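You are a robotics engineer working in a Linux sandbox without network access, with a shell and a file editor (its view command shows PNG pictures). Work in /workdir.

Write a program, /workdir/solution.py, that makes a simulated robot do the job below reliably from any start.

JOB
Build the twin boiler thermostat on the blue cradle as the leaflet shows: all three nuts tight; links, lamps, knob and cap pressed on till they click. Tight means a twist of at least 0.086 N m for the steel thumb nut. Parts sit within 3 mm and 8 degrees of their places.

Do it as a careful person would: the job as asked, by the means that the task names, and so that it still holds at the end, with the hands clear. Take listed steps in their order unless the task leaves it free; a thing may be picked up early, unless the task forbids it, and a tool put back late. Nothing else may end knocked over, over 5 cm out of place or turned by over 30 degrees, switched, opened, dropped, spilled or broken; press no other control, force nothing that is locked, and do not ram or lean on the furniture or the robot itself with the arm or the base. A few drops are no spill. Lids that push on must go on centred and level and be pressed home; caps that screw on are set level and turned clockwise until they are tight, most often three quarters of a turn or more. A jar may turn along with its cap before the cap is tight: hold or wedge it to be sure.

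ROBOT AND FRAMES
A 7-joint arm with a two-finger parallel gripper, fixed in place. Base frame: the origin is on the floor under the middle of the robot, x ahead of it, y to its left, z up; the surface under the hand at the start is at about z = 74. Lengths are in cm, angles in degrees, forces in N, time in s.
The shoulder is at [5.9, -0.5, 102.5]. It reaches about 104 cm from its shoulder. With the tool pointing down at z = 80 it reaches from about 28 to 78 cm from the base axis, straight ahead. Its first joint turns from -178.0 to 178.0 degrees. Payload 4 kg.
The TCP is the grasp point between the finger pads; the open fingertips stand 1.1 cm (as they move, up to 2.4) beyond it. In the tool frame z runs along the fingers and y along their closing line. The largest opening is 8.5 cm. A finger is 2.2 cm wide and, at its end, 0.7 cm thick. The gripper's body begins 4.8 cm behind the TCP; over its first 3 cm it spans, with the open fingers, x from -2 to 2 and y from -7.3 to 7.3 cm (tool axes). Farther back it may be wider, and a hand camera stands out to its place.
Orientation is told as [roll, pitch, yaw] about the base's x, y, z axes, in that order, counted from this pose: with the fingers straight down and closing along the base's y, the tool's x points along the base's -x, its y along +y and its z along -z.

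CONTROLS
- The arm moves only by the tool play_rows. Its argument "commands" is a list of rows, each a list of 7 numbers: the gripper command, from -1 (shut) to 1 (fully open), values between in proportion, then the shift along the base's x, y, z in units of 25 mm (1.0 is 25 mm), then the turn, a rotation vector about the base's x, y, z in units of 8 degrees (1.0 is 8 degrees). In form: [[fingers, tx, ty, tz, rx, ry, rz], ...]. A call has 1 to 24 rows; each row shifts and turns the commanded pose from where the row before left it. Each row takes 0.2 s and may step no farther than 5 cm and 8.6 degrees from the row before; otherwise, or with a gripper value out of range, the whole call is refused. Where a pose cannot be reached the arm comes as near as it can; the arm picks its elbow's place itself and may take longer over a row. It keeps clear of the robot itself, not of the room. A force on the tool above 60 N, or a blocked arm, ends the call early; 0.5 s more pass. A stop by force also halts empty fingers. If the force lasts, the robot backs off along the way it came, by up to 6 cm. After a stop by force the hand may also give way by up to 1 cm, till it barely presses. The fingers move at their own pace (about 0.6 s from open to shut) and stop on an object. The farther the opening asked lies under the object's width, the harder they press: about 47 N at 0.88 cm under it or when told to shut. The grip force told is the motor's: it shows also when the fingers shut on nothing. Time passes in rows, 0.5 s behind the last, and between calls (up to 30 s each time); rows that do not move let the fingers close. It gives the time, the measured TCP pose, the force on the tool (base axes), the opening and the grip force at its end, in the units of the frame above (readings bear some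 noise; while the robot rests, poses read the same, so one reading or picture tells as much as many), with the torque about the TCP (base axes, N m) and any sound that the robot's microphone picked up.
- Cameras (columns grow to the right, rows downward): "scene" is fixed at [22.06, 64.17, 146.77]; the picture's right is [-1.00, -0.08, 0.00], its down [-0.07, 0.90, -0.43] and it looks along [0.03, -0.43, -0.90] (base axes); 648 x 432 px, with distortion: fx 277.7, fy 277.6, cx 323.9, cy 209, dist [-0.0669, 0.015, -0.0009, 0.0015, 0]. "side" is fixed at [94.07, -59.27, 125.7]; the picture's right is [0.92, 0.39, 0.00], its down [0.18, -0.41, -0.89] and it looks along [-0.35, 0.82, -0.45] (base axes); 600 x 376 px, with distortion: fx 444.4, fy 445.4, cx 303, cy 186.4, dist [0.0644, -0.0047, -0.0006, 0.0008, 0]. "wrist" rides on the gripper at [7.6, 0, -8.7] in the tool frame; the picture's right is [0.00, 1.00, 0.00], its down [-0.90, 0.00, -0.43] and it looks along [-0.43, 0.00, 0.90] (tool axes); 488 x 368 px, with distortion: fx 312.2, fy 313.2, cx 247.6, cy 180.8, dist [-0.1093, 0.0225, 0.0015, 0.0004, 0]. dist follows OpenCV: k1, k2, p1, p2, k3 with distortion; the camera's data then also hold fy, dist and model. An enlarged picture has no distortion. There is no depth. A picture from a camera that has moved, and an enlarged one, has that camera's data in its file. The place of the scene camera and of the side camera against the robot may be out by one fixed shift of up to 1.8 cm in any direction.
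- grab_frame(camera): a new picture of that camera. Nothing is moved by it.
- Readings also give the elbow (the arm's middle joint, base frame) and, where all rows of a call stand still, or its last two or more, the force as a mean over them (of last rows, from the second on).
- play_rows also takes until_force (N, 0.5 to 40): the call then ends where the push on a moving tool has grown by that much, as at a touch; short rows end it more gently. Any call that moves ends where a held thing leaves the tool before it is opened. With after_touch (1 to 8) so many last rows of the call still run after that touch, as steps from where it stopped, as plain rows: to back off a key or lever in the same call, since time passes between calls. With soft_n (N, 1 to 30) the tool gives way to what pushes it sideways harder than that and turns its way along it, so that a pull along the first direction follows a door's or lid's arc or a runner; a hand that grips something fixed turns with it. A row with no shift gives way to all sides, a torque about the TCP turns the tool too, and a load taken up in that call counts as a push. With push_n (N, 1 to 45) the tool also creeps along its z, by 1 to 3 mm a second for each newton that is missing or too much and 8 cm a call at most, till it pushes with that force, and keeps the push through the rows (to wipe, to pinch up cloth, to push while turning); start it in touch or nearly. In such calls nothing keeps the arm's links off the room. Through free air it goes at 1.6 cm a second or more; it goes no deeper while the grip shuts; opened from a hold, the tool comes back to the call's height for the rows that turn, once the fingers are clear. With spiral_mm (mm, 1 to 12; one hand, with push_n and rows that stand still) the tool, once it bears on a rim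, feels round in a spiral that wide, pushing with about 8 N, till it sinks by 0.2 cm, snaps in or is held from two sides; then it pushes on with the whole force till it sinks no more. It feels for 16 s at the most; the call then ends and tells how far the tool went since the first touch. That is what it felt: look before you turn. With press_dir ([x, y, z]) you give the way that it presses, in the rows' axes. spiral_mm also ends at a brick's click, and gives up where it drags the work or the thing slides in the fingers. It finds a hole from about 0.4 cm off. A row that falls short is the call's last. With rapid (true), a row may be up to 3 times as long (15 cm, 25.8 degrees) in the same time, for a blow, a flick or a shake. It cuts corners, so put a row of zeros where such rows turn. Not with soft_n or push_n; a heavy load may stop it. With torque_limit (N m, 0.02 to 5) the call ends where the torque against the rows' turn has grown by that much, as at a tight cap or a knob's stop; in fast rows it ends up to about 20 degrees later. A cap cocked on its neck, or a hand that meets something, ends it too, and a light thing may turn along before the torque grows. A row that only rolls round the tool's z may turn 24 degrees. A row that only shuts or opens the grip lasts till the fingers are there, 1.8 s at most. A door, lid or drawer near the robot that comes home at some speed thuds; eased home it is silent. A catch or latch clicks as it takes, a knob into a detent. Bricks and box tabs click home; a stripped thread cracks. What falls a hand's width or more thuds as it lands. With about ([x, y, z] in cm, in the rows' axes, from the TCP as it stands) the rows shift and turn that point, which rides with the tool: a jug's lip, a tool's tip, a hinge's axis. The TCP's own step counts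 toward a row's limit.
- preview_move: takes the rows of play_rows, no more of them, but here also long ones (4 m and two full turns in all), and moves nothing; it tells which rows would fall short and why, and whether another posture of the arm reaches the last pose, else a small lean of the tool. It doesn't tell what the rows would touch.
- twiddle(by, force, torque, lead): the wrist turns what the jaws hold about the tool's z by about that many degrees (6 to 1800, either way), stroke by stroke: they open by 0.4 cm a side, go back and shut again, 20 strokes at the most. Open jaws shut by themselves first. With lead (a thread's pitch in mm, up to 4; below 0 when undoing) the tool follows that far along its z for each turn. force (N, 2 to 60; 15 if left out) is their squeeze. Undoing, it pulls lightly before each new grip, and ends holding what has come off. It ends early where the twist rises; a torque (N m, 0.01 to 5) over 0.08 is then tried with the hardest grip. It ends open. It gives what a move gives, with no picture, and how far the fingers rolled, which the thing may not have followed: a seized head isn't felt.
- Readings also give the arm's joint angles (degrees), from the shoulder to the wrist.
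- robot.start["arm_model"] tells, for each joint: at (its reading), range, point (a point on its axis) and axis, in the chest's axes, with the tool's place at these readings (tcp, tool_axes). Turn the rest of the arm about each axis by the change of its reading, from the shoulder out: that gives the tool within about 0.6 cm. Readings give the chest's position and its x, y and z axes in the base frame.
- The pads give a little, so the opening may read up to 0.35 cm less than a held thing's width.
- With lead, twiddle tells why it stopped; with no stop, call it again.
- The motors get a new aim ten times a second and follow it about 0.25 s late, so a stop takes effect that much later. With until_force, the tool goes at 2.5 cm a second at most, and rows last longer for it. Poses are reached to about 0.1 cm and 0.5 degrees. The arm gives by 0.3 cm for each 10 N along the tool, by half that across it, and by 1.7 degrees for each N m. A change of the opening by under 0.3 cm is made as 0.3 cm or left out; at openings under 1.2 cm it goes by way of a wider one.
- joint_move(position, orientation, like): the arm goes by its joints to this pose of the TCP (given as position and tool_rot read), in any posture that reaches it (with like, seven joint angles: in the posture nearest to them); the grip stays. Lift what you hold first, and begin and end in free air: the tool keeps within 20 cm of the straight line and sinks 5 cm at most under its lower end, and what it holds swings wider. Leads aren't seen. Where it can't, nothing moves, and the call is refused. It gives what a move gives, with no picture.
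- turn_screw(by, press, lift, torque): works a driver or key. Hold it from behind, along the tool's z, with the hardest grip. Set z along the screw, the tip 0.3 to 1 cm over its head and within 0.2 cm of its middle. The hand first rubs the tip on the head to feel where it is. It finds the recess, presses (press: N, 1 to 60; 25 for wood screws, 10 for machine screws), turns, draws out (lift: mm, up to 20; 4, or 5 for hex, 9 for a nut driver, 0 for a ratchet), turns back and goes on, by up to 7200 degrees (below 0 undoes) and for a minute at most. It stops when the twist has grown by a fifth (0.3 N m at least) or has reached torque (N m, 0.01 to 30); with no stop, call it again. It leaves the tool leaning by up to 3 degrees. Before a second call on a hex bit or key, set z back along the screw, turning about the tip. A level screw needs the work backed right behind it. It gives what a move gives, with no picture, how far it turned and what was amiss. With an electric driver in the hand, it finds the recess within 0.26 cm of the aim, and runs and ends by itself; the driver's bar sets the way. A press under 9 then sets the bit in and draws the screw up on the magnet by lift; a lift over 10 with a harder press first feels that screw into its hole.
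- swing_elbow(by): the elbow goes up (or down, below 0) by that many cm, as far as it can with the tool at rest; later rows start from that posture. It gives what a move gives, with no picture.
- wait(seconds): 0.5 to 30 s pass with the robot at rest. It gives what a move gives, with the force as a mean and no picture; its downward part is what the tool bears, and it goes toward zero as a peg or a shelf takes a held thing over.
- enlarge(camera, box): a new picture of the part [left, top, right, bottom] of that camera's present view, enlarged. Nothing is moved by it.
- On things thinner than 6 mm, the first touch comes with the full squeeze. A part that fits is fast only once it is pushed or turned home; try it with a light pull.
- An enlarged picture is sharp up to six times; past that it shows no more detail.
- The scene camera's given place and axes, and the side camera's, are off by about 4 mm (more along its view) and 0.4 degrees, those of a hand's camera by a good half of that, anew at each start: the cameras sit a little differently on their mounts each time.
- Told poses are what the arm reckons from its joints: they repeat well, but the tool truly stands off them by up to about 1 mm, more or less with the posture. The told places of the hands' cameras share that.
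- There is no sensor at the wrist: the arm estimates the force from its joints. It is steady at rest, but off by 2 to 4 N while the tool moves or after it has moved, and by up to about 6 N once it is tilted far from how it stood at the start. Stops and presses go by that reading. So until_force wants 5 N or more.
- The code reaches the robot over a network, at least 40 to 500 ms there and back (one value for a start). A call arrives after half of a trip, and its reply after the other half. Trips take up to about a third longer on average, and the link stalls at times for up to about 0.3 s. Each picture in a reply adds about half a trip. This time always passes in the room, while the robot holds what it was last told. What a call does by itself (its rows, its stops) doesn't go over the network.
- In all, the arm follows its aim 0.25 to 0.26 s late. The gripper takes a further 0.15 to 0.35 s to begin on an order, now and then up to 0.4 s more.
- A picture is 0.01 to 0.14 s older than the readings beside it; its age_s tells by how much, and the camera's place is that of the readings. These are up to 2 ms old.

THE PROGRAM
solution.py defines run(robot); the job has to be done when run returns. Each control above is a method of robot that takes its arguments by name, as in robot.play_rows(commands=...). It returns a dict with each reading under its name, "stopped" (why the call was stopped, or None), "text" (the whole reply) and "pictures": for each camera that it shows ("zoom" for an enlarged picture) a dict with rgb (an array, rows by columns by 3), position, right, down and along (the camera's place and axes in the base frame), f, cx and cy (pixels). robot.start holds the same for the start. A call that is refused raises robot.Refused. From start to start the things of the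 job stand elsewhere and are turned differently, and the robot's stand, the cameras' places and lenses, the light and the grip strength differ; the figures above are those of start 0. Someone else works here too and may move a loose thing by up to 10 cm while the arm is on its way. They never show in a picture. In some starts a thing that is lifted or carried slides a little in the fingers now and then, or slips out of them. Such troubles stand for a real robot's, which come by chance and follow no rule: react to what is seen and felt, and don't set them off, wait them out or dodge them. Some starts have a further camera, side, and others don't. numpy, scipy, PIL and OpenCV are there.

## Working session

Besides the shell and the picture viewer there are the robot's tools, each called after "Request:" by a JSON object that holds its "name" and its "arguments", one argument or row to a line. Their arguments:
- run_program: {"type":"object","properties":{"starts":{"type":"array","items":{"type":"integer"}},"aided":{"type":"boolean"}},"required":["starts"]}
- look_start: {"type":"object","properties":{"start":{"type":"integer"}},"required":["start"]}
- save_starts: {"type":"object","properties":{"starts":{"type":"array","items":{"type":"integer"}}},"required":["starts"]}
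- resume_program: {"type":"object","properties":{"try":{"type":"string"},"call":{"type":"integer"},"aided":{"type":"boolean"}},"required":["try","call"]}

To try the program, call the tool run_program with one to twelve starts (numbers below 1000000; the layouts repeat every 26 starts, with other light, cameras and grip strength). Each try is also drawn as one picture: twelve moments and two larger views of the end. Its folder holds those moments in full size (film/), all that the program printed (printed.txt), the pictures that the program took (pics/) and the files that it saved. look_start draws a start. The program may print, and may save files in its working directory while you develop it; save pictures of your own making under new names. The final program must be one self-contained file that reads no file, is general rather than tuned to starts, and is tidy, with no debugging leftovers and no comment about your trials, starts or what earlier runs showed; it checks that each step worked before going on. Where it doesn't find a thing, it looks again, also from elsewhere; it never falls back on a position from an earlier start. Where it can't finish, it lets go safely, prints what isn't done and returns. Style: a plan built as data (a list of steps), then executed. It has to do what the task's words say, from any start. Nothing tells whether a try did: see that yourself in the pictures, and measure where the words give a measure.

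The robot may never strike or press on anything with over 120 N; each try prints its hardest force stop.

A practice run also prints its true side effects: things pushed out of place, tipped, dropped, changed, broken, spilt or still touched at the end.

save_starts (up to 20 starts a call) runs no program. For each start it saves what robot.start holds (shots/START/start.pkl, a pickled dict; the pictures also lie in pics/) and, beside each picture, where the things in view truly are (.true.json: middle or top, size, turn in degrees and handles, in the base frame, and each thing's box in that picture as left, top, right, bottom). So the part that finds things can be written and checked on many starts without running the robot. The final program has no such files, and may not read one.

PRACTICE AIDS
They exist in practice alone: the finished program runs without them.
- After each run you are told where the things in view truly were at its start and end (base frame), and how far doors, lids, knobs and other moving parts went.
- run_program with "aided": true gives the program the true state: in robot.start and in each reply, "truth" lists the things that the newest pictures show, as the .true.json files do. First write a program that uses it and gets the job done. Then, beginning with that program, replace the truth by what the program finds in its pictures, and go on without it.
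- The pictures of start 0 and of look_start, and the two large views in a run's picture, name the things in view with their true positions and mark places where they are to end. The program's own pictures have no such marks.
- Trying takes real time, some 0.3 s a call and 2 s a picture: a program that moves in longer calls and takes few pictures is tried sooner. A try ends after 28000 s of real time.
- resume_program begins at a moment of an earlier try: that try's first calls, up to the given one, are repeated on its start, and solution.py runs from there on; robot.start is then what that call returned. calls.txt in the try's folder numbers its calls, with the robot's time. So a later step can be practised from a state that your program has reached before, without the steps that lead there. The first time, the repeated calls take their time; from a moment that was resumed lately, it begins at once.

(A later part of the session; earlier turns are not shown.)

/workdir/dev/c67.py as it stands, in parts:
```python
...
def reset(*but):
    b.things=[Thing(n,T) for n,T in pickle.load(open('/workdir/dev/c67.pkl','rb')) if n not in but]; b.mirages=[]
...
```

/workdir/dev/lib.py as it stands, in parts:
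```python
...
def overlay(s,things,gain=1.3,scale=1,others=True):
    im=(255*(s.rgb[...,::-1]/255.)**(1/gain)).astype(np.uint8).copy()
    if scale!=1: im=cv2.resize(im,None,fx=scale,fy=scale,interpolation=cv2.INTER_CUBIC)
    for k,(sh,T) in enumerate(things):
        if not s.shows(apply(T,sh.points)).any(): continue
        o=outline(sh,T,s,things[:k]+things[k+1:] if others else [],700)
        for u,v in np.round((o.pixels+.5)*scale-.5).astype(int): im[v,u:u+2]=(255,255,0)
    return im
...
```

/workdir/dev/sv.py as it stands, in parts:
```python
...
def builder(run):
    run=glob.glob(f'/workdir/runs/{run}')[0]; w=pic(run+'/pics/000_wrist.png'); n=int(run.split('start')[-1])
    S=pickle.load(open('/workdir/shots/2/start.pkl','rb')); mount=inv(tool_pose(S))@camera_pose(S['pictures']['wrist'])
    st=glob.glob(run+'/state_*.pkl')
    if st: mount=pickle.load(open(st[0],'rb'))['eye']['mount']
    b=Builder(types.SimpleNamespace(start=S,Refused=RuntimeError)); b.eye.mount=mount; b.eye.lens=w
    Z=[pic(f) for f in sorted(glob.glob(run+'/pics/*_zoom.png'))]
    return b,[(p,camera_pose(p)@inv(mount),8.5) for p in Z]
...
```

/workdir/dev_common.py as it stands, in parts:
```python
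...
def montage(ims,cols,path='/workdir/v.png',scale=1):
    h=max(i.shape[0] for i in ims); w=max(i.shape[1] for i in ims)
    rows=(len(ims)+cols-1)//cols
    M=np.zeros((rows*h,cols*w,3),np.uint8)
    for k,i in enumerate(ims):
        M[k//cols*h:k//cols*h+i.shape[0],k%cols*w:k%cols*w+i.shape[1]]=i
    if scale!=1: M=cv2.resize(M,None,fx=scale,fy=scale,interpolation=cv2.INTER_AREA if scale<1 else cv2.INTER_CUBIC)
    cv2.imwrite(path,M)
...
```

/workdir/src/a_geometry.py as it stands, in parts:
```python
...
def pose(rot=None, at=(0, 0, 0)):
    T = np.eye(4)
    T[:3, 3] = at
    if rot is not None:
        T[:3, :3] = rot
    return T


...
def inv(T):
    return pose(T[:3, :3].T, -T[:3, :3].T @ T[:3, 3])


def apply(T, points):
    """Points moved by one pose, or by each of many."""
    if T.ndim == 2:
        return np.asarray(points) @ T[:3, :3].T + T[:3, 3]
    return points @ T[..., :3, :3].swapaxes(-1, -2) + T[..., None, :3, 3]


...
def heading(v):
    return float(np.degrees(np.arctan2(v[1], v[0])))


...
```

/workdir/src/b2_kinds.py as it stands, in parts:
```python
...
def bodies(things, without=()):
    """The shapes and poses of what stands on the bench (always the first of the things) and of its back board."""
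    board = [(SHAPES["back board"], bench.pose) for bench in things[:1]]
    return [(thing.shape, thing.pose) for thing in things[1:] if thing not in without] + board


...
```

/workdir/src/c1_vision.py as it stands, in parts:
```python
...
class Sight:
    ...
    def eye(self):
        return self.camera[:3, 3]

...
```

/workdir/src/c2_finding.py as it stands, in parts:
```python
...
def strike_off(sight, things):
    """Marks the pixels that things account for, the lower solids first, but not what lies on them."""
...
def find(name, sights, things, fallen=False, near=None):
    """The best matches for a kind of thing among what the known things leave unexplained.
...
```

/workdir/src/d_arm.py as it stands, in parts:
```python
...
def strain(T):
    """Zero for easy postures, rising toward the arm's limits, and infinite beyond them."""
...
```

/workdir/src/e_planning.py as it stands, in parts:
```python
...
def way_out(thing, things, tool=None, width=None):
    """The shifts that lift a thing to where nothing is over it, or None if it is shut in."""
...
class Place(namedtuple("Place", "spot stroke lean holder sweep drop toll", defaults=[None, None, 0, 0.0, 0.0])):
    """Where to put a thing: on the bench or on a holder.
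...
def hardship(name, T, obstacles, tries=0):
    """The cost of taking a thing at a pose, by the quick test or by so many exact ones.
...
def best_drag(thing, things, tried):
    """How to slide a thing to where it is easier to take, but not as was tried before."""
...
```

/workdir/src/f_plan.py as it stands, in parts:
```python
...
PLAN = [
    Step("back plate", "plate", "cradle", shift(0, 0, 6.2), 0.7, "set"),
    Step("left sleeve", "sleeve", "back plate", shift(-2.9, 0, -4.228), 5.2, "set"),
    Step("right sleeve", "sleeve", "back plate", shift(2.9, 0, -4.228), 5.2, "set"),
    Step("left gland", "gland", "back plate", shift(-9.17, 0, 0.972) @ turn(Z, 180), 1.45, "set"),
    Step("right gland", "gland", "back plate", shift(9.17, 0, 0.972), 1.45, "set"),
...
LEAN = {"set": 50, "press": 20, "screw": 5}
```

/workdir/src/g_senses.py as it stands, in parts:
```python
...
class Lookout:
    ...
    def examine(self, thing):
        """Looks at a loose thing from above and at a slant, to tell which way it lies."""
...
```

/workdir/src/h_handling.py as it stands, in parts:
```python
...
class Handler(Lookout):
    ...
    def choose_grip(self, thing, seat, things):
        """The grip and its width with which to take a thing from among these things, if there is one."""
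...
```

View /workdir/v.png

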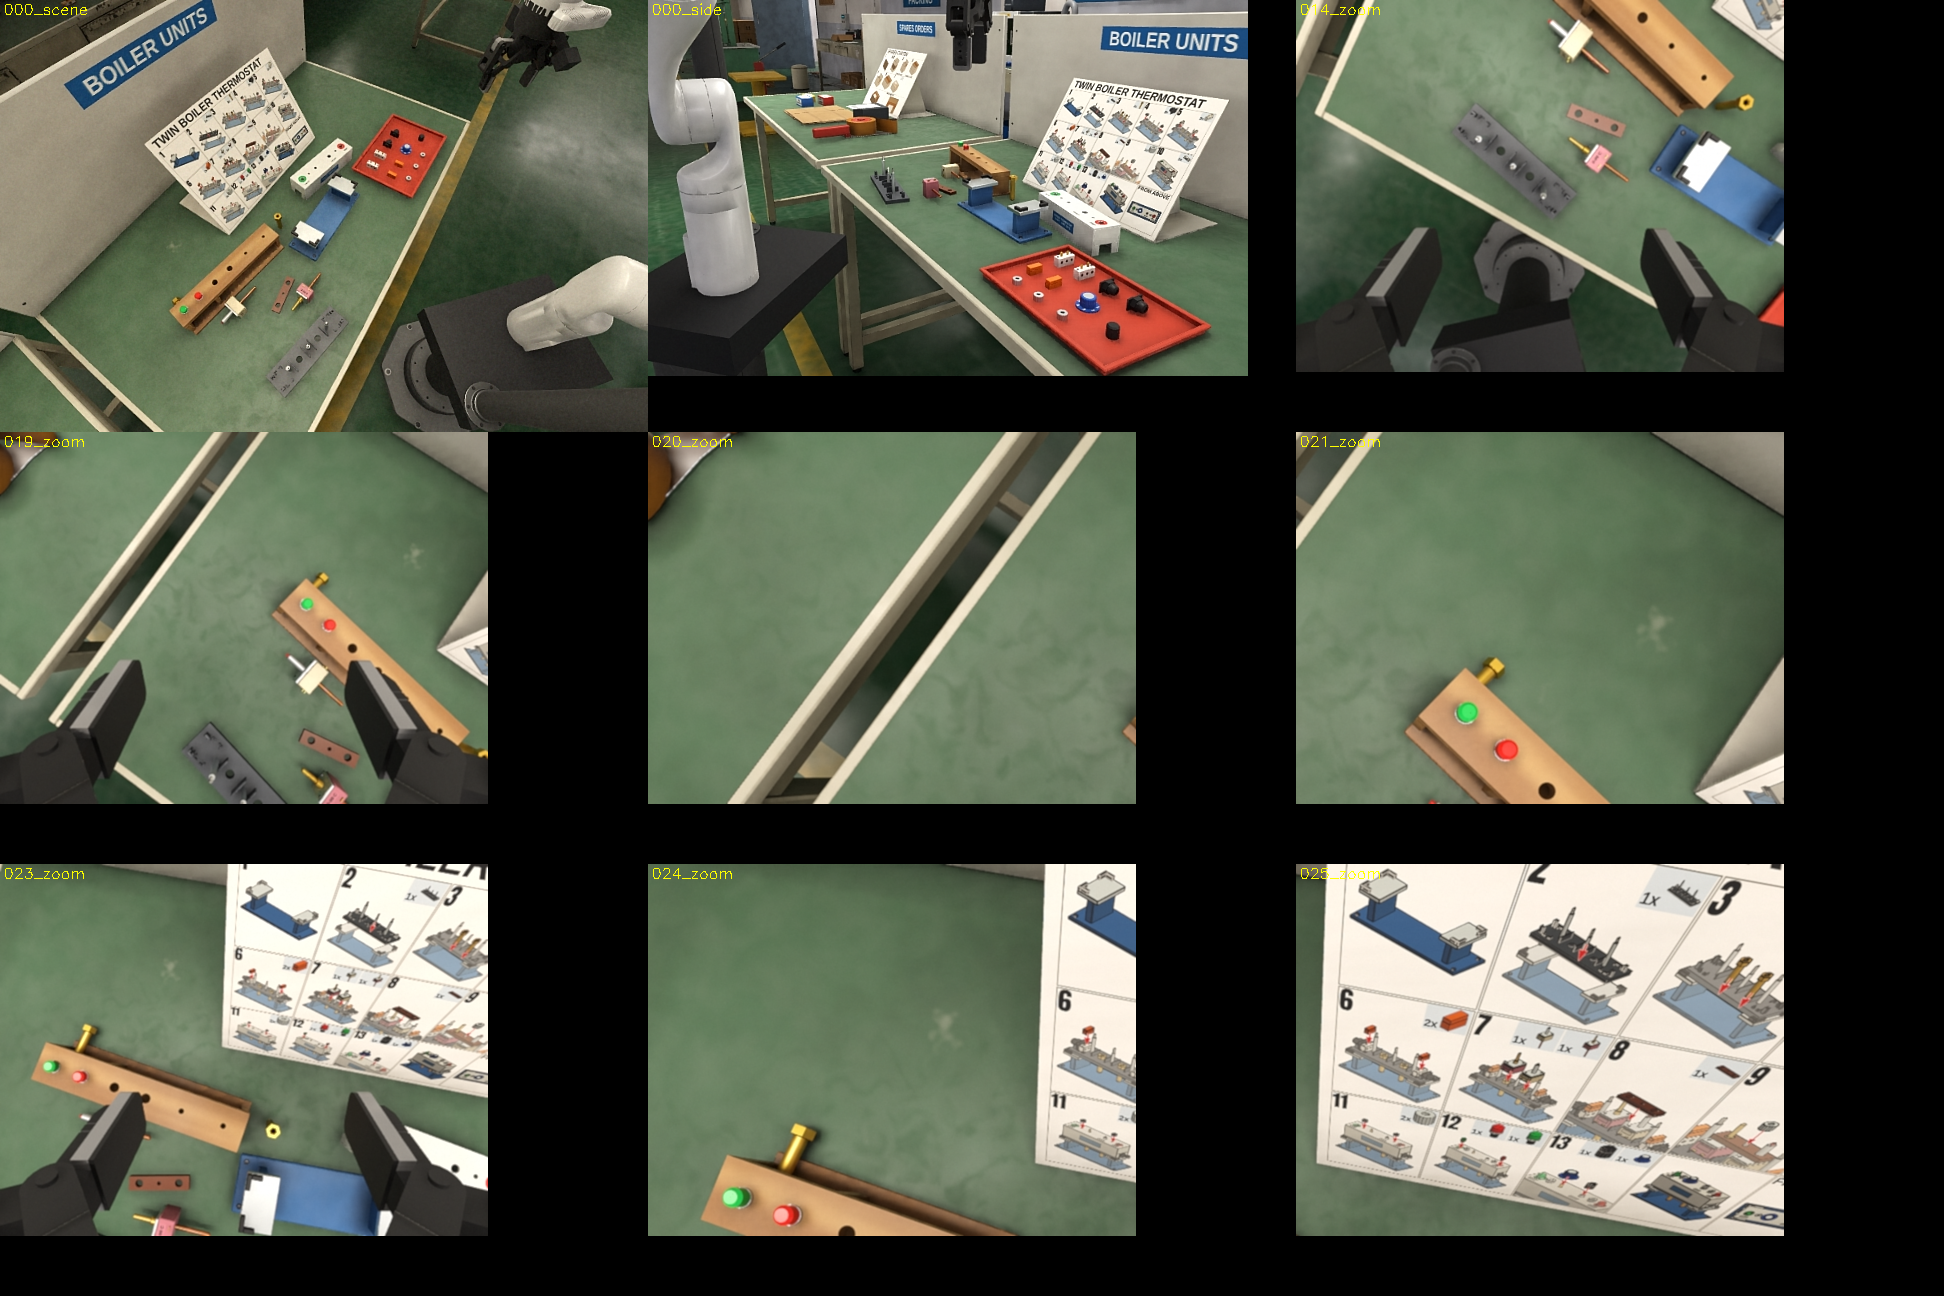

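```bash
cd /workdir; ls -d runs/*start15 runs/*start41 runs/*start67; for d in runs/*start41 runs/*start15; do echo == $d; head -12 $d/printed.txt | cut -c1-200; done; grep -n "def rack_shape" -A14 src/b1_parts.py; grep -n "def sleeve_shape" -A8 src/b1_parts.py; grep -n "def drag" -A32 src/d_arm.py; grep -n "def shove" -A14 src/d_arm.py; sed -n '/^class Builder/,$p' src/i_builder.py | grep -n "def fetch\|def perform\|def do\|def attempt\|def run" 
```

```text
runs/026_start15
runs/032_start15
runs/037_start41
runs/044_start41
runs/047_start15
runs/063_start67
== runs/037_start41
real 2230 s, calls 603
== runs/044_start41
DROP back plate
back plate: the plate slipped out of the fingers
DROP back plate
back plate: the plate slipped out of the fingers
DROP back plate
back plate: the plate slipped out of the fingers
real 352 s, calls 109
== runs/026_start15
right sleeve: the sleeve slipped out of the fingers
left gland: the gland slipped out of the fingers
real 1918 s, calls 674
== runs/032_start15
DROP back plate
back plate: the plate slipped out of the fingers
DROP back plate
back plate: the plate slipped out of the fingers
DROP left sleeve
left sleeve: the sleeve slipped out of the fingers
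DROP left sleeve
left sleeve: the sleeve slipped out of the fingers
left sleeve: the arm did not arrive (out of reach)
DROP right sleeve
right sleeve: the sleeve slipped out of the fingers
DROP right sleeve
== runs/047_start15
DROP hood
hood: the hood slipped out of the fingers
DROP hood
hood: the hood slipped out of the fingers
DROP hood
hood: the hood slipped out of the fingers
real 675 s, calls 142
60:def rack_shape():
61-    walls = [block("wood", (x - 0.5, x + 0.5), 2.55, (0.3, 5.4)) for x in (-13.9, -5.7, 13.9)]
62-    holes = [(-12, 0.51), (-8, 0.51), (-3.6, 0.62), (0.8, 0.62), (5.8, 0.34), (11.6, 0.34)]
63-    return Shape([block("wood", 14.42, 2.6, (5.3, 6.18)), block("wood", 14.4, 3.5, (0, 0.4))],
64-                 [mark(circle(r, 6.18, (x, 0))) for x, r in holes], walls)
65-
66-
67-def tray_shape():
68-    return Shape([block("red", 14.43, 9.93, (0, 0.4))]
69-                 + [block("red", 14.43, (9.08 * s, 9.93 * s), (0.3, 1.35)) for s in BOTH]
70-                 + [block("red", (13.6 * s, 14.43 * s), 9.93, (0.3, 1.35)) for s in BOTH])
71-
72-
73-def leaflet_shape():
74-    return Shape([block("white", 20.9, (0, 0.3), (0, 30.0)).placed(turn(X, -30)),
93:def sleeve_shape():
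94-    return Shape([rod("brass", [(0.5, 0), (0.59, 0.12), (0.59, 5.3)]),
95-                  rod("brass", [(0.993, 5.2), (0.993, 6.04), (0.948, 6.08)], sides=6)],
96-                 [mark(circle(0.507, 6.08, sides=6))])
97-
98-
99-def gland_shape():
100-    round_parts = [rod("black", [(0.534, -0.666), (0.688, -0.52), (0.688, 0)]),
101-                   rod("black", [(1.163, 0), (1.163, 0.952)], sides=6, phase=30),
148:    def drag(self, motions):
149-        """Comes down on what is just below, takes it through level motions under a light push, and tells its motion."""
150-        push, start = dict(push_n=8, press_dir=[0, 0, -1]), self.tool
151-        if self.follow([moved(self.aim, -2 * Z)], 0.2, until_force=7):
152-            self.play([STILL] * 2, **push)
153-            start = self.tool
154-            self.follow([M @ self.aim for M in motions], 0.7, **push)
155-        self.aim = end = self.tool
156-        self.follow([moved(end, 3 * Z)])
157-        return end @ inv(start) if end[2, 3] > start[2, 3] - 0.6 else np.eye(4)
158-
159-    def shove(self, tool, motion):
160-        """Goes to a pose behind a thing, pushes it as far as it goes lightly, draws back, and tells its motion."""
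161-        self.follow([tool], 0.5, until_force=9)
162-        start = self.aim
163-        self.follow([motion @ start], 0.5, until_force=12)
164-        end = self.aim
165-        self.follow([moved(end, -0.3 * unit(motion[:3, 3])) @ shift(z=-back) for back in (0, 5)], 1.5)
166-        return end @ inv(start)
167-
168-    def push_home(self, depth, force):
169-        """Comes down by about that depth and pushes straight and ever harder, up to that force, till it clicks."""
170-        floor, earlier, self.clicked = self.tool[2, 3] - depth - 0.5, self.clicked, False
171-        self.follow([moved(self.aim, (floor - self.aim[2, 3]) * Z)], 0.2, until_force=10)
172-        for _ in range(14):
173-            *side, push = self.reply["wrist_force"]
174-            relief = 0.015 * unit(side) * max(norm(side) - 4, 0)
175-            if (self.clicked or push > force or self.tool[2, 3] < floor
176-                    or self.play([np.r_[relief, -min(0.03 * (force + 5 - push), 0.45), 0, 0, 0]])):
177-                break
178-        self.ease_off(self.clicked)
179-        self.clicked |= earlier
180-
159:    def shove(self, tool, motion):
160-        """Goes to a pose behind a thing, pushes it as far as it goes lightly, draws back, and tells its motion."""
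161-        self.follow([tool], 0.5, until_force=9)
162-        start = self.aim
163-        self.follow([motion @ start], 0.5, until_force=12)
164-        end = self.aim
165-        self.follow([moved(end, -0.3 * unit(motion[:3, 3])) @ shift(z=-back) for back in (0, 5)], 1.5)
166-        return end @ inv(start)
167-
168-    def push_home(self, depth, force):
169-        """Comes down by about that depth and pushes straight and ever harder, up to that force, till it clicks."""
170-        floor, earlier, self.clicked = self.tool[2, 3] - depth - 0.5, self.clicked, False
171-        self.follow([moved(self.aim, (floor - self.aim[2, 3]) * Z)], 0.2, until_force=10)
172-        for _ in range(14):
173-            *side, push = self.reply["wrist_force"]
98:    def do(self, step, attempt):
143:def run(robot):
```

```bash
cd /workdir; cat src/i_builder.py
```

```text
# ---------------------------------------------------------------------------------------------
# Doing the steps
# ---------------------------------------------------------------------------------------------
SWEEP = 100          # degrees that the fingers turn a nut in one stroke
PITCH = 0.08         # of the studs' thread
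THREAD = 0.48        # how far above its seat a nut meets the thread
TIGHT = 0.12         # N m, with a margin over the twist that the job asks for
PUSH = 51            # N, the hardest push on a part that is to click
ATTEMPTS = 12


class Builder(Handler):
    def __init__(self, robot):
        super().__init__(robot)
        self.built = {}

    def put(self, step, T):
        """Lowers the held part onto its seat and lets it go; tells how high above the seat it was felt to be."""
        arm = self.arm
        arm.clicked = False
        self.insert(T, step.stroke, {"set": 0.25, "press": 0.45, "screw": THREAD + 0.15}[step.finish])
        if step.finish == "press" and not arm.clicked:
            arm.push_home(self.height_over(T), PUSH - 10)
            if not arm.clicked and self.height_over(T) > 0.5:
                self.draw_back(T, step.stroke)
        if step.finish == "screw":
            if self.hold.thing.tumbled and self.height_over(T) < THREAD / 2.5:
                self.draw_back(T, step.stroke, upside_down=True)
            arm.follow([moved(spun(arm.aim, -SWEEP * Z, T[:3, 3]), -0.2 * Z)])
        left = max(self.height_over(T), 0.0)
        self.let_go(T)
        self.back_off()
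        return left

    def set(self, part, left):
        self.inspect(part, 2 * left if left > 0.25 else 0.0)

    def press(self, part, left):
        """Presses on a part's top with the shut fingers: even after a click, it may have come up as it was let go."""
        arm, top = self.arm, part.pose @ shift(z=part.shape.high[2] + fingertip(0))
        self.inspect(part, left + 0.3, left + 0.6)
        tool = min((top @ turn(Z, a) @ DOWN for a in range(0, 360, 15)),
                   key=lambda T: norm(turn_between(arm.tool, T)) / 90 + strain(T)
                   - 5 * room(hand_shape(0.0), moved(T, -0.3 * Z), self.others(part), 0.4))
        arm.grip(0)
        self.travel(moved(tool, 2.5 * Z))
        arm.push_home(arm.tool[2, 3] - tool[2, 3], PUSH)
        self.back_off()
        arm.grip(OPEN / 2)
        if not arm.clicked:
            raise Trouble(f"the {part.name} does not click home")

    def screw(self, nut, left):
        """Runs a nut down with light strokes, and has the wrist confirm that it is tight."""
        self.inspect(nut, left + 0.3, left + 0.7)
        arm, axis, width, others = self.arm, nut.pose[:3, 3], nut.kind.pinches[0].width, self.others(nut)
        homes = [moved(turn(Z, a) @ DOWN, axis + (fingertip(width) + 0.3) * Z) for a in range(0, 360, 10)]
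        home = min(homes, key=lambda T: norm(turn_between(arm.tool, T)) / 200 + max(
            min(crowding(tool, width, others, 2) + strain(tool), 9)
            for tool in (spun(T, -a * Z, axis) for a in range(0, SWEEP + 1, 25))))
        arm.opening, tight = width + 0.7, False
        self.travel(moved(home, 4 * Z))
        for turned in range(SWEEP, int(1.7 * 360 * THREAD / PITCH), 2 * SWEEP):
            arm.follow([home], stride=1.0)
            if turned > 0.8 * 360 * THREAD / PITCH or nut.turnings:
                arm.follow([spun(home, -0.3 * SWEEP * Z, axis)])
                tight = arm.tighten(0.4 * SWEEP, TIGHT, PITCH)
                if tight:
                    break
                arm.follow([home])
            arm.spin(width, SWEEP, 2)
        nut.turnings += 1
        self.back_off()
        if not tight:
            if nut.tumbled and nut.turnings % 2 == 0:
                nut.pose = nut.pose @ overturn(nut.name)
            raise Trouble("the nut does not get tight")
        self.inspect(nut, THREAD)

    def clear_seat(self, part, seat):
        """Puts aside the loose things that would be in the part's way, or shut in by it."""
        placed = Thing(part.name, seat.pose)
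        for thing in self.loose():
            space = [gap((part.shape, seat.pose), (thing.shape, moved(thing.pose, rise * Z)), 8) for rise in range(9)]
            if thing is not part and space[0] < 8:
                before = [t for t in self.things if t is not part]
                if min(space) < 0.3 or (self.choose_grip(thing, None, before + [placed])[0] is None
                                        and self.choose_grip(thing, None, before)[0] is not None):
                    self.carry(thing, None)

    def stock_up(self, name, attempt):
        """Looks for what is lost and for the part that is needed; after repeated trouble, over the whole bench."""
        for look in range(attempt, attempt + 3):
            upset, known = self.mishap is not None, list(self.things)
            if upset:
                self.look_round()
            missing = any(sum(t.name == key for t in self.things) < kind.count for key, kind in KINDS.items())
            needed = not self.loose(name) or not any(t.name == "cradle" for t in self.things)
            if upset and missing or needed or look == attempt and attempt % 4 == 3:
                self.survey(6 * (look % 3 - 1) if look else 0)
            if all([self.confirm(t) for t in self.loose() if t.tumbled and t not in known]):
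                break
        for cradle in (t for t in self.things if t.name == "cradle"):
            cradle.built_in, self.built["cradle"] = True, cradle
        if not self.loose(name) or "cradle" not in self.built:
            self.mirages = []
            raise Trouble(f"the {name if 'cradle' in self.built else 'cradle'} is not to be seen")

    def do(self, step, attempt):
        self.straighten()
        if self.hold and (self.hold.thing.name != step.part or attempt % 3 == 2):
            self.carry(self.hold.thing, None)
        if not self.hold:
            self.stock_up(step.part, attempt)
        sweep = SWEEP * (step.finish == "screw")
        seat = Place(step.seat, step.stroke, LEAN[step.finish], self.built[step.holder], sweep)
        part = self.hold.thing if self.hold else min(self.loose(step.part), key=lambda t: distance(t.pose, seat.pose))
        x, y, z = part.pose[:3, 3] - seat.pose[:3, 3]
        begun = (not self.hold and step.finish != "set" and np.hypot(x, y) < 0.35 and z < step.stroke
                 and angle(part.pose[:3, 2], Z) < 8 and (step.finish == "screw" or attempt % 3 < 2))
        if begun:
            part.pose = like(part.name, seat.pose, part.pose)
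            self.look_down(part.middle, 18)
        elif not self.hold:
            self.clear_seat(part, seat)
        getattr(self, step.finish)(part, max(z, 0.3) if begun else self.put(step, self.carry(part, seat)))
        part.pose, part.built_in, self.built[step.label] = seat.pose, True, part

    def complete(self, step):
        """Does a step, trying again as long as that makes sense, and tells if it is done."""
        self.arm.clicked = False
        for attempt in range(ATTEMPTS):
            try:
                self.do(step, attempt)
                return True
            except (Trouble, self.arm.robot.Refused) as trouble:
                print(f"{step.label}: {trouble}")
        return False

    def withdraw(self):
        """Puts down what the hand still holds, and takes the hand clear."""
        try:
            if self.hold:
                self.carry(self.hold.thing, None)
        except (Trouble, self.arm.robot.Refused) as trouble:
            print(trouble)
        if self.hold:
            self.arm.follow([moved(self.arm.aim, (TABLE - self.arm.aim[2, 3]) * Z)], 0.5, until_force=7)
            self.let_go(self.arm.tool @ inv(self.hold.grip))
            self.back_off()
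        self.arm.follow([raised(self.arm.aim, TABLE + 28)])


def run(robot):
    builder = Builder(robot)
    for number, step in enumerate(PLAN):
        if not builder.complete(step):
            print("Not done:", ", ".join(rest.label for rest in PLAN[number:]))
            break
    builder.withdraw()
```

```bash
cd /workdir; cat > dev/d67.py <<'EOF'
from dev.c67 import *
reset()
cr=[t for t in b.things if t.name=='cradle'][0]; cr.built_in=True
pl=[t for t in b.things if t.name=='plate'][0]; pl.pose=cr.pose@PLAN[0].seat; pl.built_in=True
sl=[t for t in b.things if t.name=='sleeve']; b.things.remove(sl[0]); th=sl[1]
rack=[t for t in b.things if t.name=='rack'][0]
def show(T): 
    R=inv(rack.pose)@T; print('  tip',R[:3,3].round(2),'head',apply(R,6.08*Z).round(2),'axis',R[:3,2].round(2),'x',R[:3,0].round(2))
show(th.pose)
seq=iter([119,121])
b.look_down=lambda *a,**k:None
b.eye.look_at=lambda *a,**k:S(next(seq))
b.examine(th); show(th.pose)
ims=[overlay(S(n),[(th.shape,th.pose),(rack.shape,rack.pose)]) for n in (119,121,124,310,312)]
montage(ims,3)
step=PLAN[2]; seat=Place(step.seat,step.stroke,LEAN[step.finish],pl,0)
t0=time.time()
print('way_out',way_out(th,b.things),'hardship',hardship('sleeve',th.pose,bodies(b.things,[th])),time.time()-t0)
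g,w=b.choose_grip(th,seat,b.things); print(g,w,time.time()-t0)
d=best_drag(th,b.things,[]); print(time.time()-t0)
if d: print(inv(rack.pose)@d.tool,d.opening,d.pressing,(inv(rack.pose)[:3,:3]@d.way[-1][:3,3]))
pickle.dump([(t.name,t.pose,t.built_in) for t in b.things],open('/workdir/dev/d67.pkl','wb'))
EOF
python3 -m dev.d67
```

```text
  tip [-12.77   0.32   0.58] head [-12.58   6.39   0.91] axis [0.03 1.   0.05] x [ 1.   -0.03  0.  ]
  tip [-12.83   0.32   1.31] head [-12.63   6.37   0.77] axis [ 0.03  1.   -0.09] x [ 1.   -0.04 -0.02]
way_out [array([0. , 0. , 0.5]), array([3.03, 1.75, 0.5 ]), array([3.03, 1.75, 1.5 ])] hardship 38.72383729155383 0.27153491973876953
None None 0.38900065422058105
8.26218867301941
[[ -0.14   0.99  -0.08 -12.94]
 [  0.85   0.16   0.49   5.98]
 [  0.5    0.    -0.87   4.05]
 [  0.     0.     0.     1.  ]] 0.0 True [9.09 6.19 0.  ]
```

View /workdir/v.png

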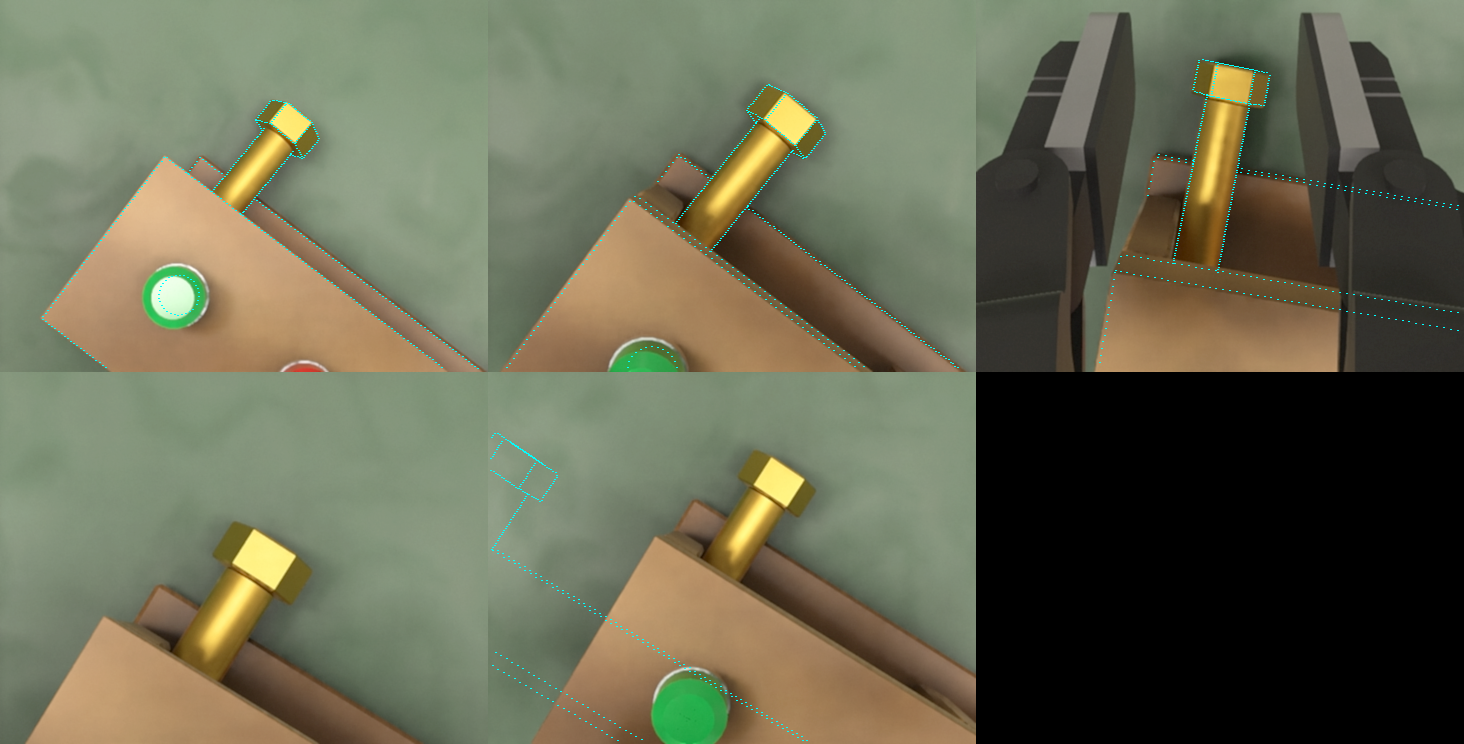

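```bash
cd /workdir; cat > dev/e67.py <<'EOF'
from dev.c67 import *
reset()
rack=[t for t in b.things if t.name=='rack'][0]
rest=[t for t in b.things if t.name in('bench','cradle','tray','leaflet')]
print(rack.pose[:3,3],heading(rack.pose[:2,0]))
for ns in ((110,111,112),(136,137,138),(232,233,234)):
    ss=[S(n) for n in ns]
    for s in ss: strike_off(s,rest)
    f=find('rack',ss,rest)
    if f: print(ns,f[0].pose[:3,3],heading(f[0].pose[:2,0]),f[0].quality,(inv(rack.pose)@f[0].pose)[:3,3])
EOF
python3 -m dev.e67; ls runs/063_start67/film runs/063_start67/pics | grep -v zoom | sed -n 1,80p | tr '\n' ' '; ls runs/063_start67/pics | grep png | sed -n 45,62p | tr '\n' ' '
```

```text
[33.98 64.42 74.  ] -54.23550131505849
(110, 111, 112) [33.96 64.37 74.13] -54.310212203386044 0.7673746294927501 [ 0.03 -0.05  0.13]
(136, 137, 138) [41.12 61.82 74.03] -53.82182746773767 0.8026626124134627 [6.28 4.27 0.03]
runs/063_start67/film: 00_0s.png 01_72s.png 02_102s.png 03_151s.png 04_224s.png 05_328s.png 06_415s.png 07_617s.png 08_861s.png 09_1136s.png 10_1261s.png 11_1410s.png  runs/063_start67/pics: 000_scene.json 000_scene.png 000_side.json 000_side.png 000_wrist.json 000_wrist.png 119_zoom.png 121_zoom.png 124_zoom.png 134_zoom.png 136_zoom.png 137_zoom.png 138_zoom.png 142_zoom.png 143_zoom.png 144_zoom.png 146_zoom.png 147_zoom.png 148_zoom.png 150_zoom.png 151_zoom.png 152_zoom.png 155_zoom.png 156_zoom.png 
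```

```bash
cd /workdir; grep -n "def posture" -B3 -A62 src/d_arm.py | sed -n 1,90p; grep -n "def bodies" -A12 src/b2_kinds.py; grep -n "def inland" -A8 src/*.py; sed -n 1,75p src/c1_vision.py
```

```text
21-    return pose(Rotation.from_euler("xyz", reply["tool_rot"], degrees=True).as_matrix(), reply["position"]) @ DOWN
22-
23-
24:def posture(T):
25-    """The arm's posture, with the elbow straight above, for one tool pose or for many.
26-
27-    It gives the wrist's distance from the shoulder, the forearm's heading and pitch, and the
28-    three angles of the wrist.
29-    """
30-    x, y, z = np.moveaxis(T[..., :3, 3] - HAND * T[..., :3, 2] - SHOULDER, -1, 0)
31-    pan, span = np.arctan2(y, x), np.sqrt(x * x + y * y + z * z)
32-    bend = np.arccos(np.clip((span ** 2 + FOREARM ** 2 - UPPER_ARM ** 2) / (2 * span * FOREARM), -1, 1))
33-    pitch = np.arctan2(np.hypot(x, y), z) + bend
34-    outward = np.cos(pan)[..., None] * T[..., 0, :3] + np.sin(pan)[..., None] * T[..., 1, :3]
35-    side = np.cos(pan)[..., None] * T[..., 1, :3] - np.sin(pan)[..., None] * T[..., 0, :3]
36-    under = np.cos(pitch)[..., None] * outward - np.sin(pitch)[..., None] * T[..., 2, :3]
37-    along = np.sin(pitch)[..., None] * outward + np.cos(pitch)[..., None] * T[..., 2, :3]
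38-    angles = [pan, pitch, np.arctan2(side[..., 2], under[..., 2]), np.arccos(np.clip(along[..., 2], -1, 1)),
39-              np.arctan2(-along[..., 1], along[..., 0])]
40-    return span, np.degrees(np.stack(angles, -1))
41-
42-
43-def orientation(angles):
44-    pan, pitch, roll, bend, spin = angles
45-    return (turn(Z, pan) @ turn(Y, pitch) @ turn(Z, roll) @ turn(Y, bend) @ turn(Z, spin + 180))[:3, :3]
46-
47-
48-def strain(T):
49-    """Zero for easy postures, rising toward the arm's limits, and infinite beyond them."""
50-    span, angles = posture(T)
51-    roll, bend, spin = np.moveaxis(np.abs(angles[..., 2:]), -1, 0)
52-    nearness = np.stack([(span - 69) / 4.1, (36 - span) / 6, (roll - 60) / 60, (30 - bend) / 20,
53-                         (bend - 100) / 12, (spin - 135) / 30, (angles[..., 0] - 90) / 20]).clip(0)
54-    return np.where(nearness.max(0) > 1, np.inf, (nearness ** 2).sum(0))
55-
56-
57-def supple(T, slack):
58-    """Whether the wrist's joints keep off their ends, but for that many degrees."""
59-    _, bend, spin = np.abs(posture(T)[1][2:])
60-    return bend < 112 + slack and spin < 165 + slack
61-
62-
63-class Arm:
64-    """Moves the tool along poses, and keeps the last readings."""
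65-
66-    def __init__(self, robot):
67-        self.robot, self.reply = robot, robot.start
68-        self.aim, self.opening, self.clicked = self.tool, OPEN, False
69-
70-    @property
71-    def tool(self):
72-        return tool_pose(self.reply)
73-
74-    @property
75-    def width(self):
76-        return self.reply["width"]
77-
78-    @property
79-    def wound_up(self):
80-        """Whether the arm is far from the posture for which the moves are planned."""
81-        _, lift, roll = self.reply["joint angles"][:3]
82-        return lift < -10 or abs(roll) > 70
83-
84-    def call(self, control, **arguments):
85-        self.reply = getattr(self.robot, control)(**arguments)
86-        sounds = " ".join(line for line in self.reply["text"].splitlines() if line.startswith("heard"))
65:def bodies(things, without=()):
66-    """The shapes and poses of what stands on the bench (always the first of the things) and of its back board."""
67-    board = [(SHAPES["back board"], bench.pose) for bench in things[:1]]
68-    return [(thing.shape, thing.pose) for thing in things[1:] if thing not in without] + board
69-
70-
71-def inland(points, things):
72-    """How far points lie inside the edges of the bench."""
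73-    bench = things[0]
74-    points = apply(inv(bench.pose), points)
75-    return np.minimum(points - bench.shape.low, bench.shape.high - points)[..., :2].min(-1)
76-
77-
src/b2_kinds.py:71:def inland(points, things):
src/b2_kinds.py-72-    """How far points lie inside the edges of the bench."""
src/b2_kinds.py-73-    bench = things[0]
src/b2_kinds.py-74-    points = apply(inv(bench.pose), points)
src/b2_kinds.py-75-    return np.minimum(points - bench.shape.low, bench.shape.high - points)[..., :2].min(-1)
src/b2_kinds.py-76-
src/b2_kinds.py-77-
src/b2_kinds.py-78-@functools.lru_cache(maxsize=None)
src/b2_kinds.py-79-def mass_centre(name):
# ---------------------------------------------------------------------------------------------
# Pictures, and fitting shapes to their edges
# ---------------------------------------------------------------------------------------------
# A colour runs from a pale to a deep tint, each the logarithm of red and of blue over green,
# and has a range of log brightness.
COLOURS = {
    "bench": ((-0.1, -0.17), (-0.25, -0.3), 3.7, 5.2), "blue": ((-0.15, 0.15), (-0.55, 0.45), 3.5, 5.1),
    "navy": ((-0.03, 0.27), (-0.55, 0.8), 3.5, 5.3), "red": ((0.6, -0.14), (1.6, -0.33), 3.6, 5.1),
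    "wood": ((0.25, -0.36), (0.38, -0.6), 3.8, 5.3), "white": ((0, 0), (0.05, -0.05), 4.7, 5.6),
    "steel": ((0, 0), (0.1, -0.03), 4.3, 5.6), "dark": ((-0.02, -0.02), (0.02, 0), 3.5, 4.9),
    "black": ((0.03, -0.03), (0.35, -0.08), 2.5, 4.2), "brass": ((0.06, -0.45), (0.2, -1.2), 3.6, 5.4),
    "copper": ((0.25, -0.33), (0.5, -0.6), 3.9, 5.2), "pink": ((0.28, 0.03), (0.58, 0.12), 4.1, 5.3),
    "cream": ((0.04, -0.17), (0.1, -0.3), 4.5, 5.5), "brown": ((0.22, -0.18), (0.55, -0.38), 3.7, 5.0),
    "orange": ((0.48, -0.52), (0.9, -1.15), 3.7, 5.2), "green": ((-0.48, -0.42), (-1.7, -1.07), 3.8, 5.4),
}
USUAL_BENCH = (-0.17, -0.26)


def tones(rgb):
    red, green, blue = np.moveaxis(np.log(rgb + np.float32(8)), -1, 0)
    return np.stack([red - green, blue - green, (red + green + blue) / 3], -1)


def colour_cast(rgb):
    """How far the bench's green is off its usual tone."""
    pixels = tones(rgb).reshape(-1, 3)
    off = pixels[pixels[:, 2] > 4.2, :2] - USUAL_BENCH
    near = np.linalg.norm(off, axis=1) < 0.15
    return np.median(off[near], axis=0) if near.sum() > 1000 else np.zeros(2)


class Sight:
    """A picture without distortion, with the pose of its camera (right, down, along)."""

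    def __init__(self, picture, camera, cover=(), cast=(0, 0)):
        self.rgb = picture["rgb"]
        self.tones = tones(cv2.GaussianBlur(self.rgb.astype(np.float32), (0, 0), 0.7)) - np.float32([*cast, 0])
        self.f, self.centre = picture["f"], np.array([picture["cx"], picture["cy"]])
        self.size = np.array(self.rgb.shape[1::-1])
        self.camera, self.cover = camera, list(cover)
        self.matrix = np.array([[self.f, 0, picture["cx"]], [0, self.f, picture["cy"]], [0, 0, 1]]) @ inv(camera)[:3]
        self.layers = {}
        self.open = np.ones(self.rgb.shape[:2], bool)
        for shape, T in self.cover:
            self.open &= ~grown(silhouette(self, shape.solids, T), 3)
        self.unexplained = self.open.astype(np.float32)

    @property
    def eye(self):
        return self.camera[:3, 3]

    def depth(self, points):
        return (np.asarray(points) - self.eye) @ self.camera[:3, 2]

    def project(self, points):
        points = np.asarray(points)
        if not points.size:
            return points[..., :2]
        return cv2.perspectiveTransform(points.reshape(1, -1, 3), self.matrix).reshape(*points.shape[:-1], 2)

    def shows(self, points, border=2):
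        pixels = self.project(points)
        return ((pixels >= border) & (pixels < self.size - 1 - border)).all(-1)

    def rays(self, pixels):
        flat = (np.asarray(pixels, float) - self.centre) / self.f
        return np.concatenate([flat, np.ones_like(flat[..., :1])], -1) @ self.camera[:3, :3].T

    def on_level(self, pixels, z):
        rays = self.rays(pixels)
        return self.eye + rays * ((z - self.eye[2]) / np.minimum(rays[..., 2], -1e-3))[..., None]

    def likeness(self, colour):
        """How like that colour each pixel is, from 0 to 1."""
        if colour not in self.layers:
```

```bash
cd /workdir; python3 - <<'EOF'
from dev.sv import *
for run in ('037_start41','026_start15'):
    b,shots=builder(run)
    names=[os.path.basename(f)[:3] for f in sorted(glob.glob(f'/workdir/runs/{run}/pics/*_zoom.png'))]
    for n,(p,T,_) in list(zip(names,shots))[21:70]:
        if T[1,3]>62 and T[2,3]<100: print(run,n,T[:3,3],T[:3,2],T[:3,1],strain(T))
EOF
```

```text
037_start41 088 [27.71 72.21 89.18] [ 0.12  0.41 -0.9 ] [ 0.96 -0.29  0.  ] 0.0
037_start41 090 [28.44 73.65 86.04] [ 0.07  0.26 -0.96] [ 0.96 -0.29 -0.  ] 0.05730434573205793
037_start41 093 [31.03 77.95 83.24] [ 0.43  0.25 -0.87] [ 0.5  -0.87  0.  ] 0.3839090820522236
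037_start41 103 [38.05 70.29 89.65] [ 0.18  0.38 -0.91] [ 0.91 -0.42  0.  ] 0.0
037_start41 105 [38.36 71.1  85.56] [ 0.14  0.31 -0.94] [ 0.91 -0.42 -0.  ] 0.0
037_start41 108 [37.21 72.94 80.82] [ 0.45  0.3  -0.84] [ 0.56 -0.83  0.  ] 0.0
037_start41 132 [11.53 63.02 79.37] [-0.75  0.44 -0.5 ] [ 0.5   0.86 -0.  ] 0.05123570850093498
037_start41 140 [ 9.92 64.04 86.74] [ 0. -0. -1.] [ 0.  1. -0.] 0.0
026_start15 087 [27.84 71.96 89.13] [ 0.12  0.41 -0.9 ] [ 0.96 -0.29 -0.  ] 0.0
026_start15 089 [31.37 77.94 83.25] [-0.01  0.5  -0.87] [ 0.71 -0.61 -0.36] 0.0
026_start15 100 [34.88 69.56 89.04] [ 0.16  0.39 -0.9 ] [ 0.92 -0.38  0.  ] 0.0
026_start15 104 [34.25 72.35 80.7 ] [ 0.46  0.31 -0.83] [-0.55  0.83  0.  ] 0.0
026_start15 109 [35.25 69.68 89.23] [ 0.17  0.4  -0.9 ] [ 0.92 -0.39 -0.  ] 0.0
026_start15 111 [34.58 72.69 81.36] [ 0.26  0.17 -0.95] [ 0.55 -0.84 -0.  ] 0.21244168899846297
026_start15 125 [31.11 69.2  89.18] [ 0.14  0.41 -0.9 ] [ 0.94 -0.34 -0.  ] 0.0
026_start15 128 [35.19 74.73 83.08] [ 0.09  0.33 -0.94] [ 0.97 -0.26 -0.  ] 0.11207252119849209
026_start15 138 [37.61 66.88 89.15] [ 0.18  0.38 -0.91] [ 0.91 -0.43 -0.  ] 0.0
026_start15 140 [33.9  71.88 81.3 ] [ 0.25  0.18 -0.95] [ 0.59 -0.81 -0.  ] 0.03655421405750649
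```

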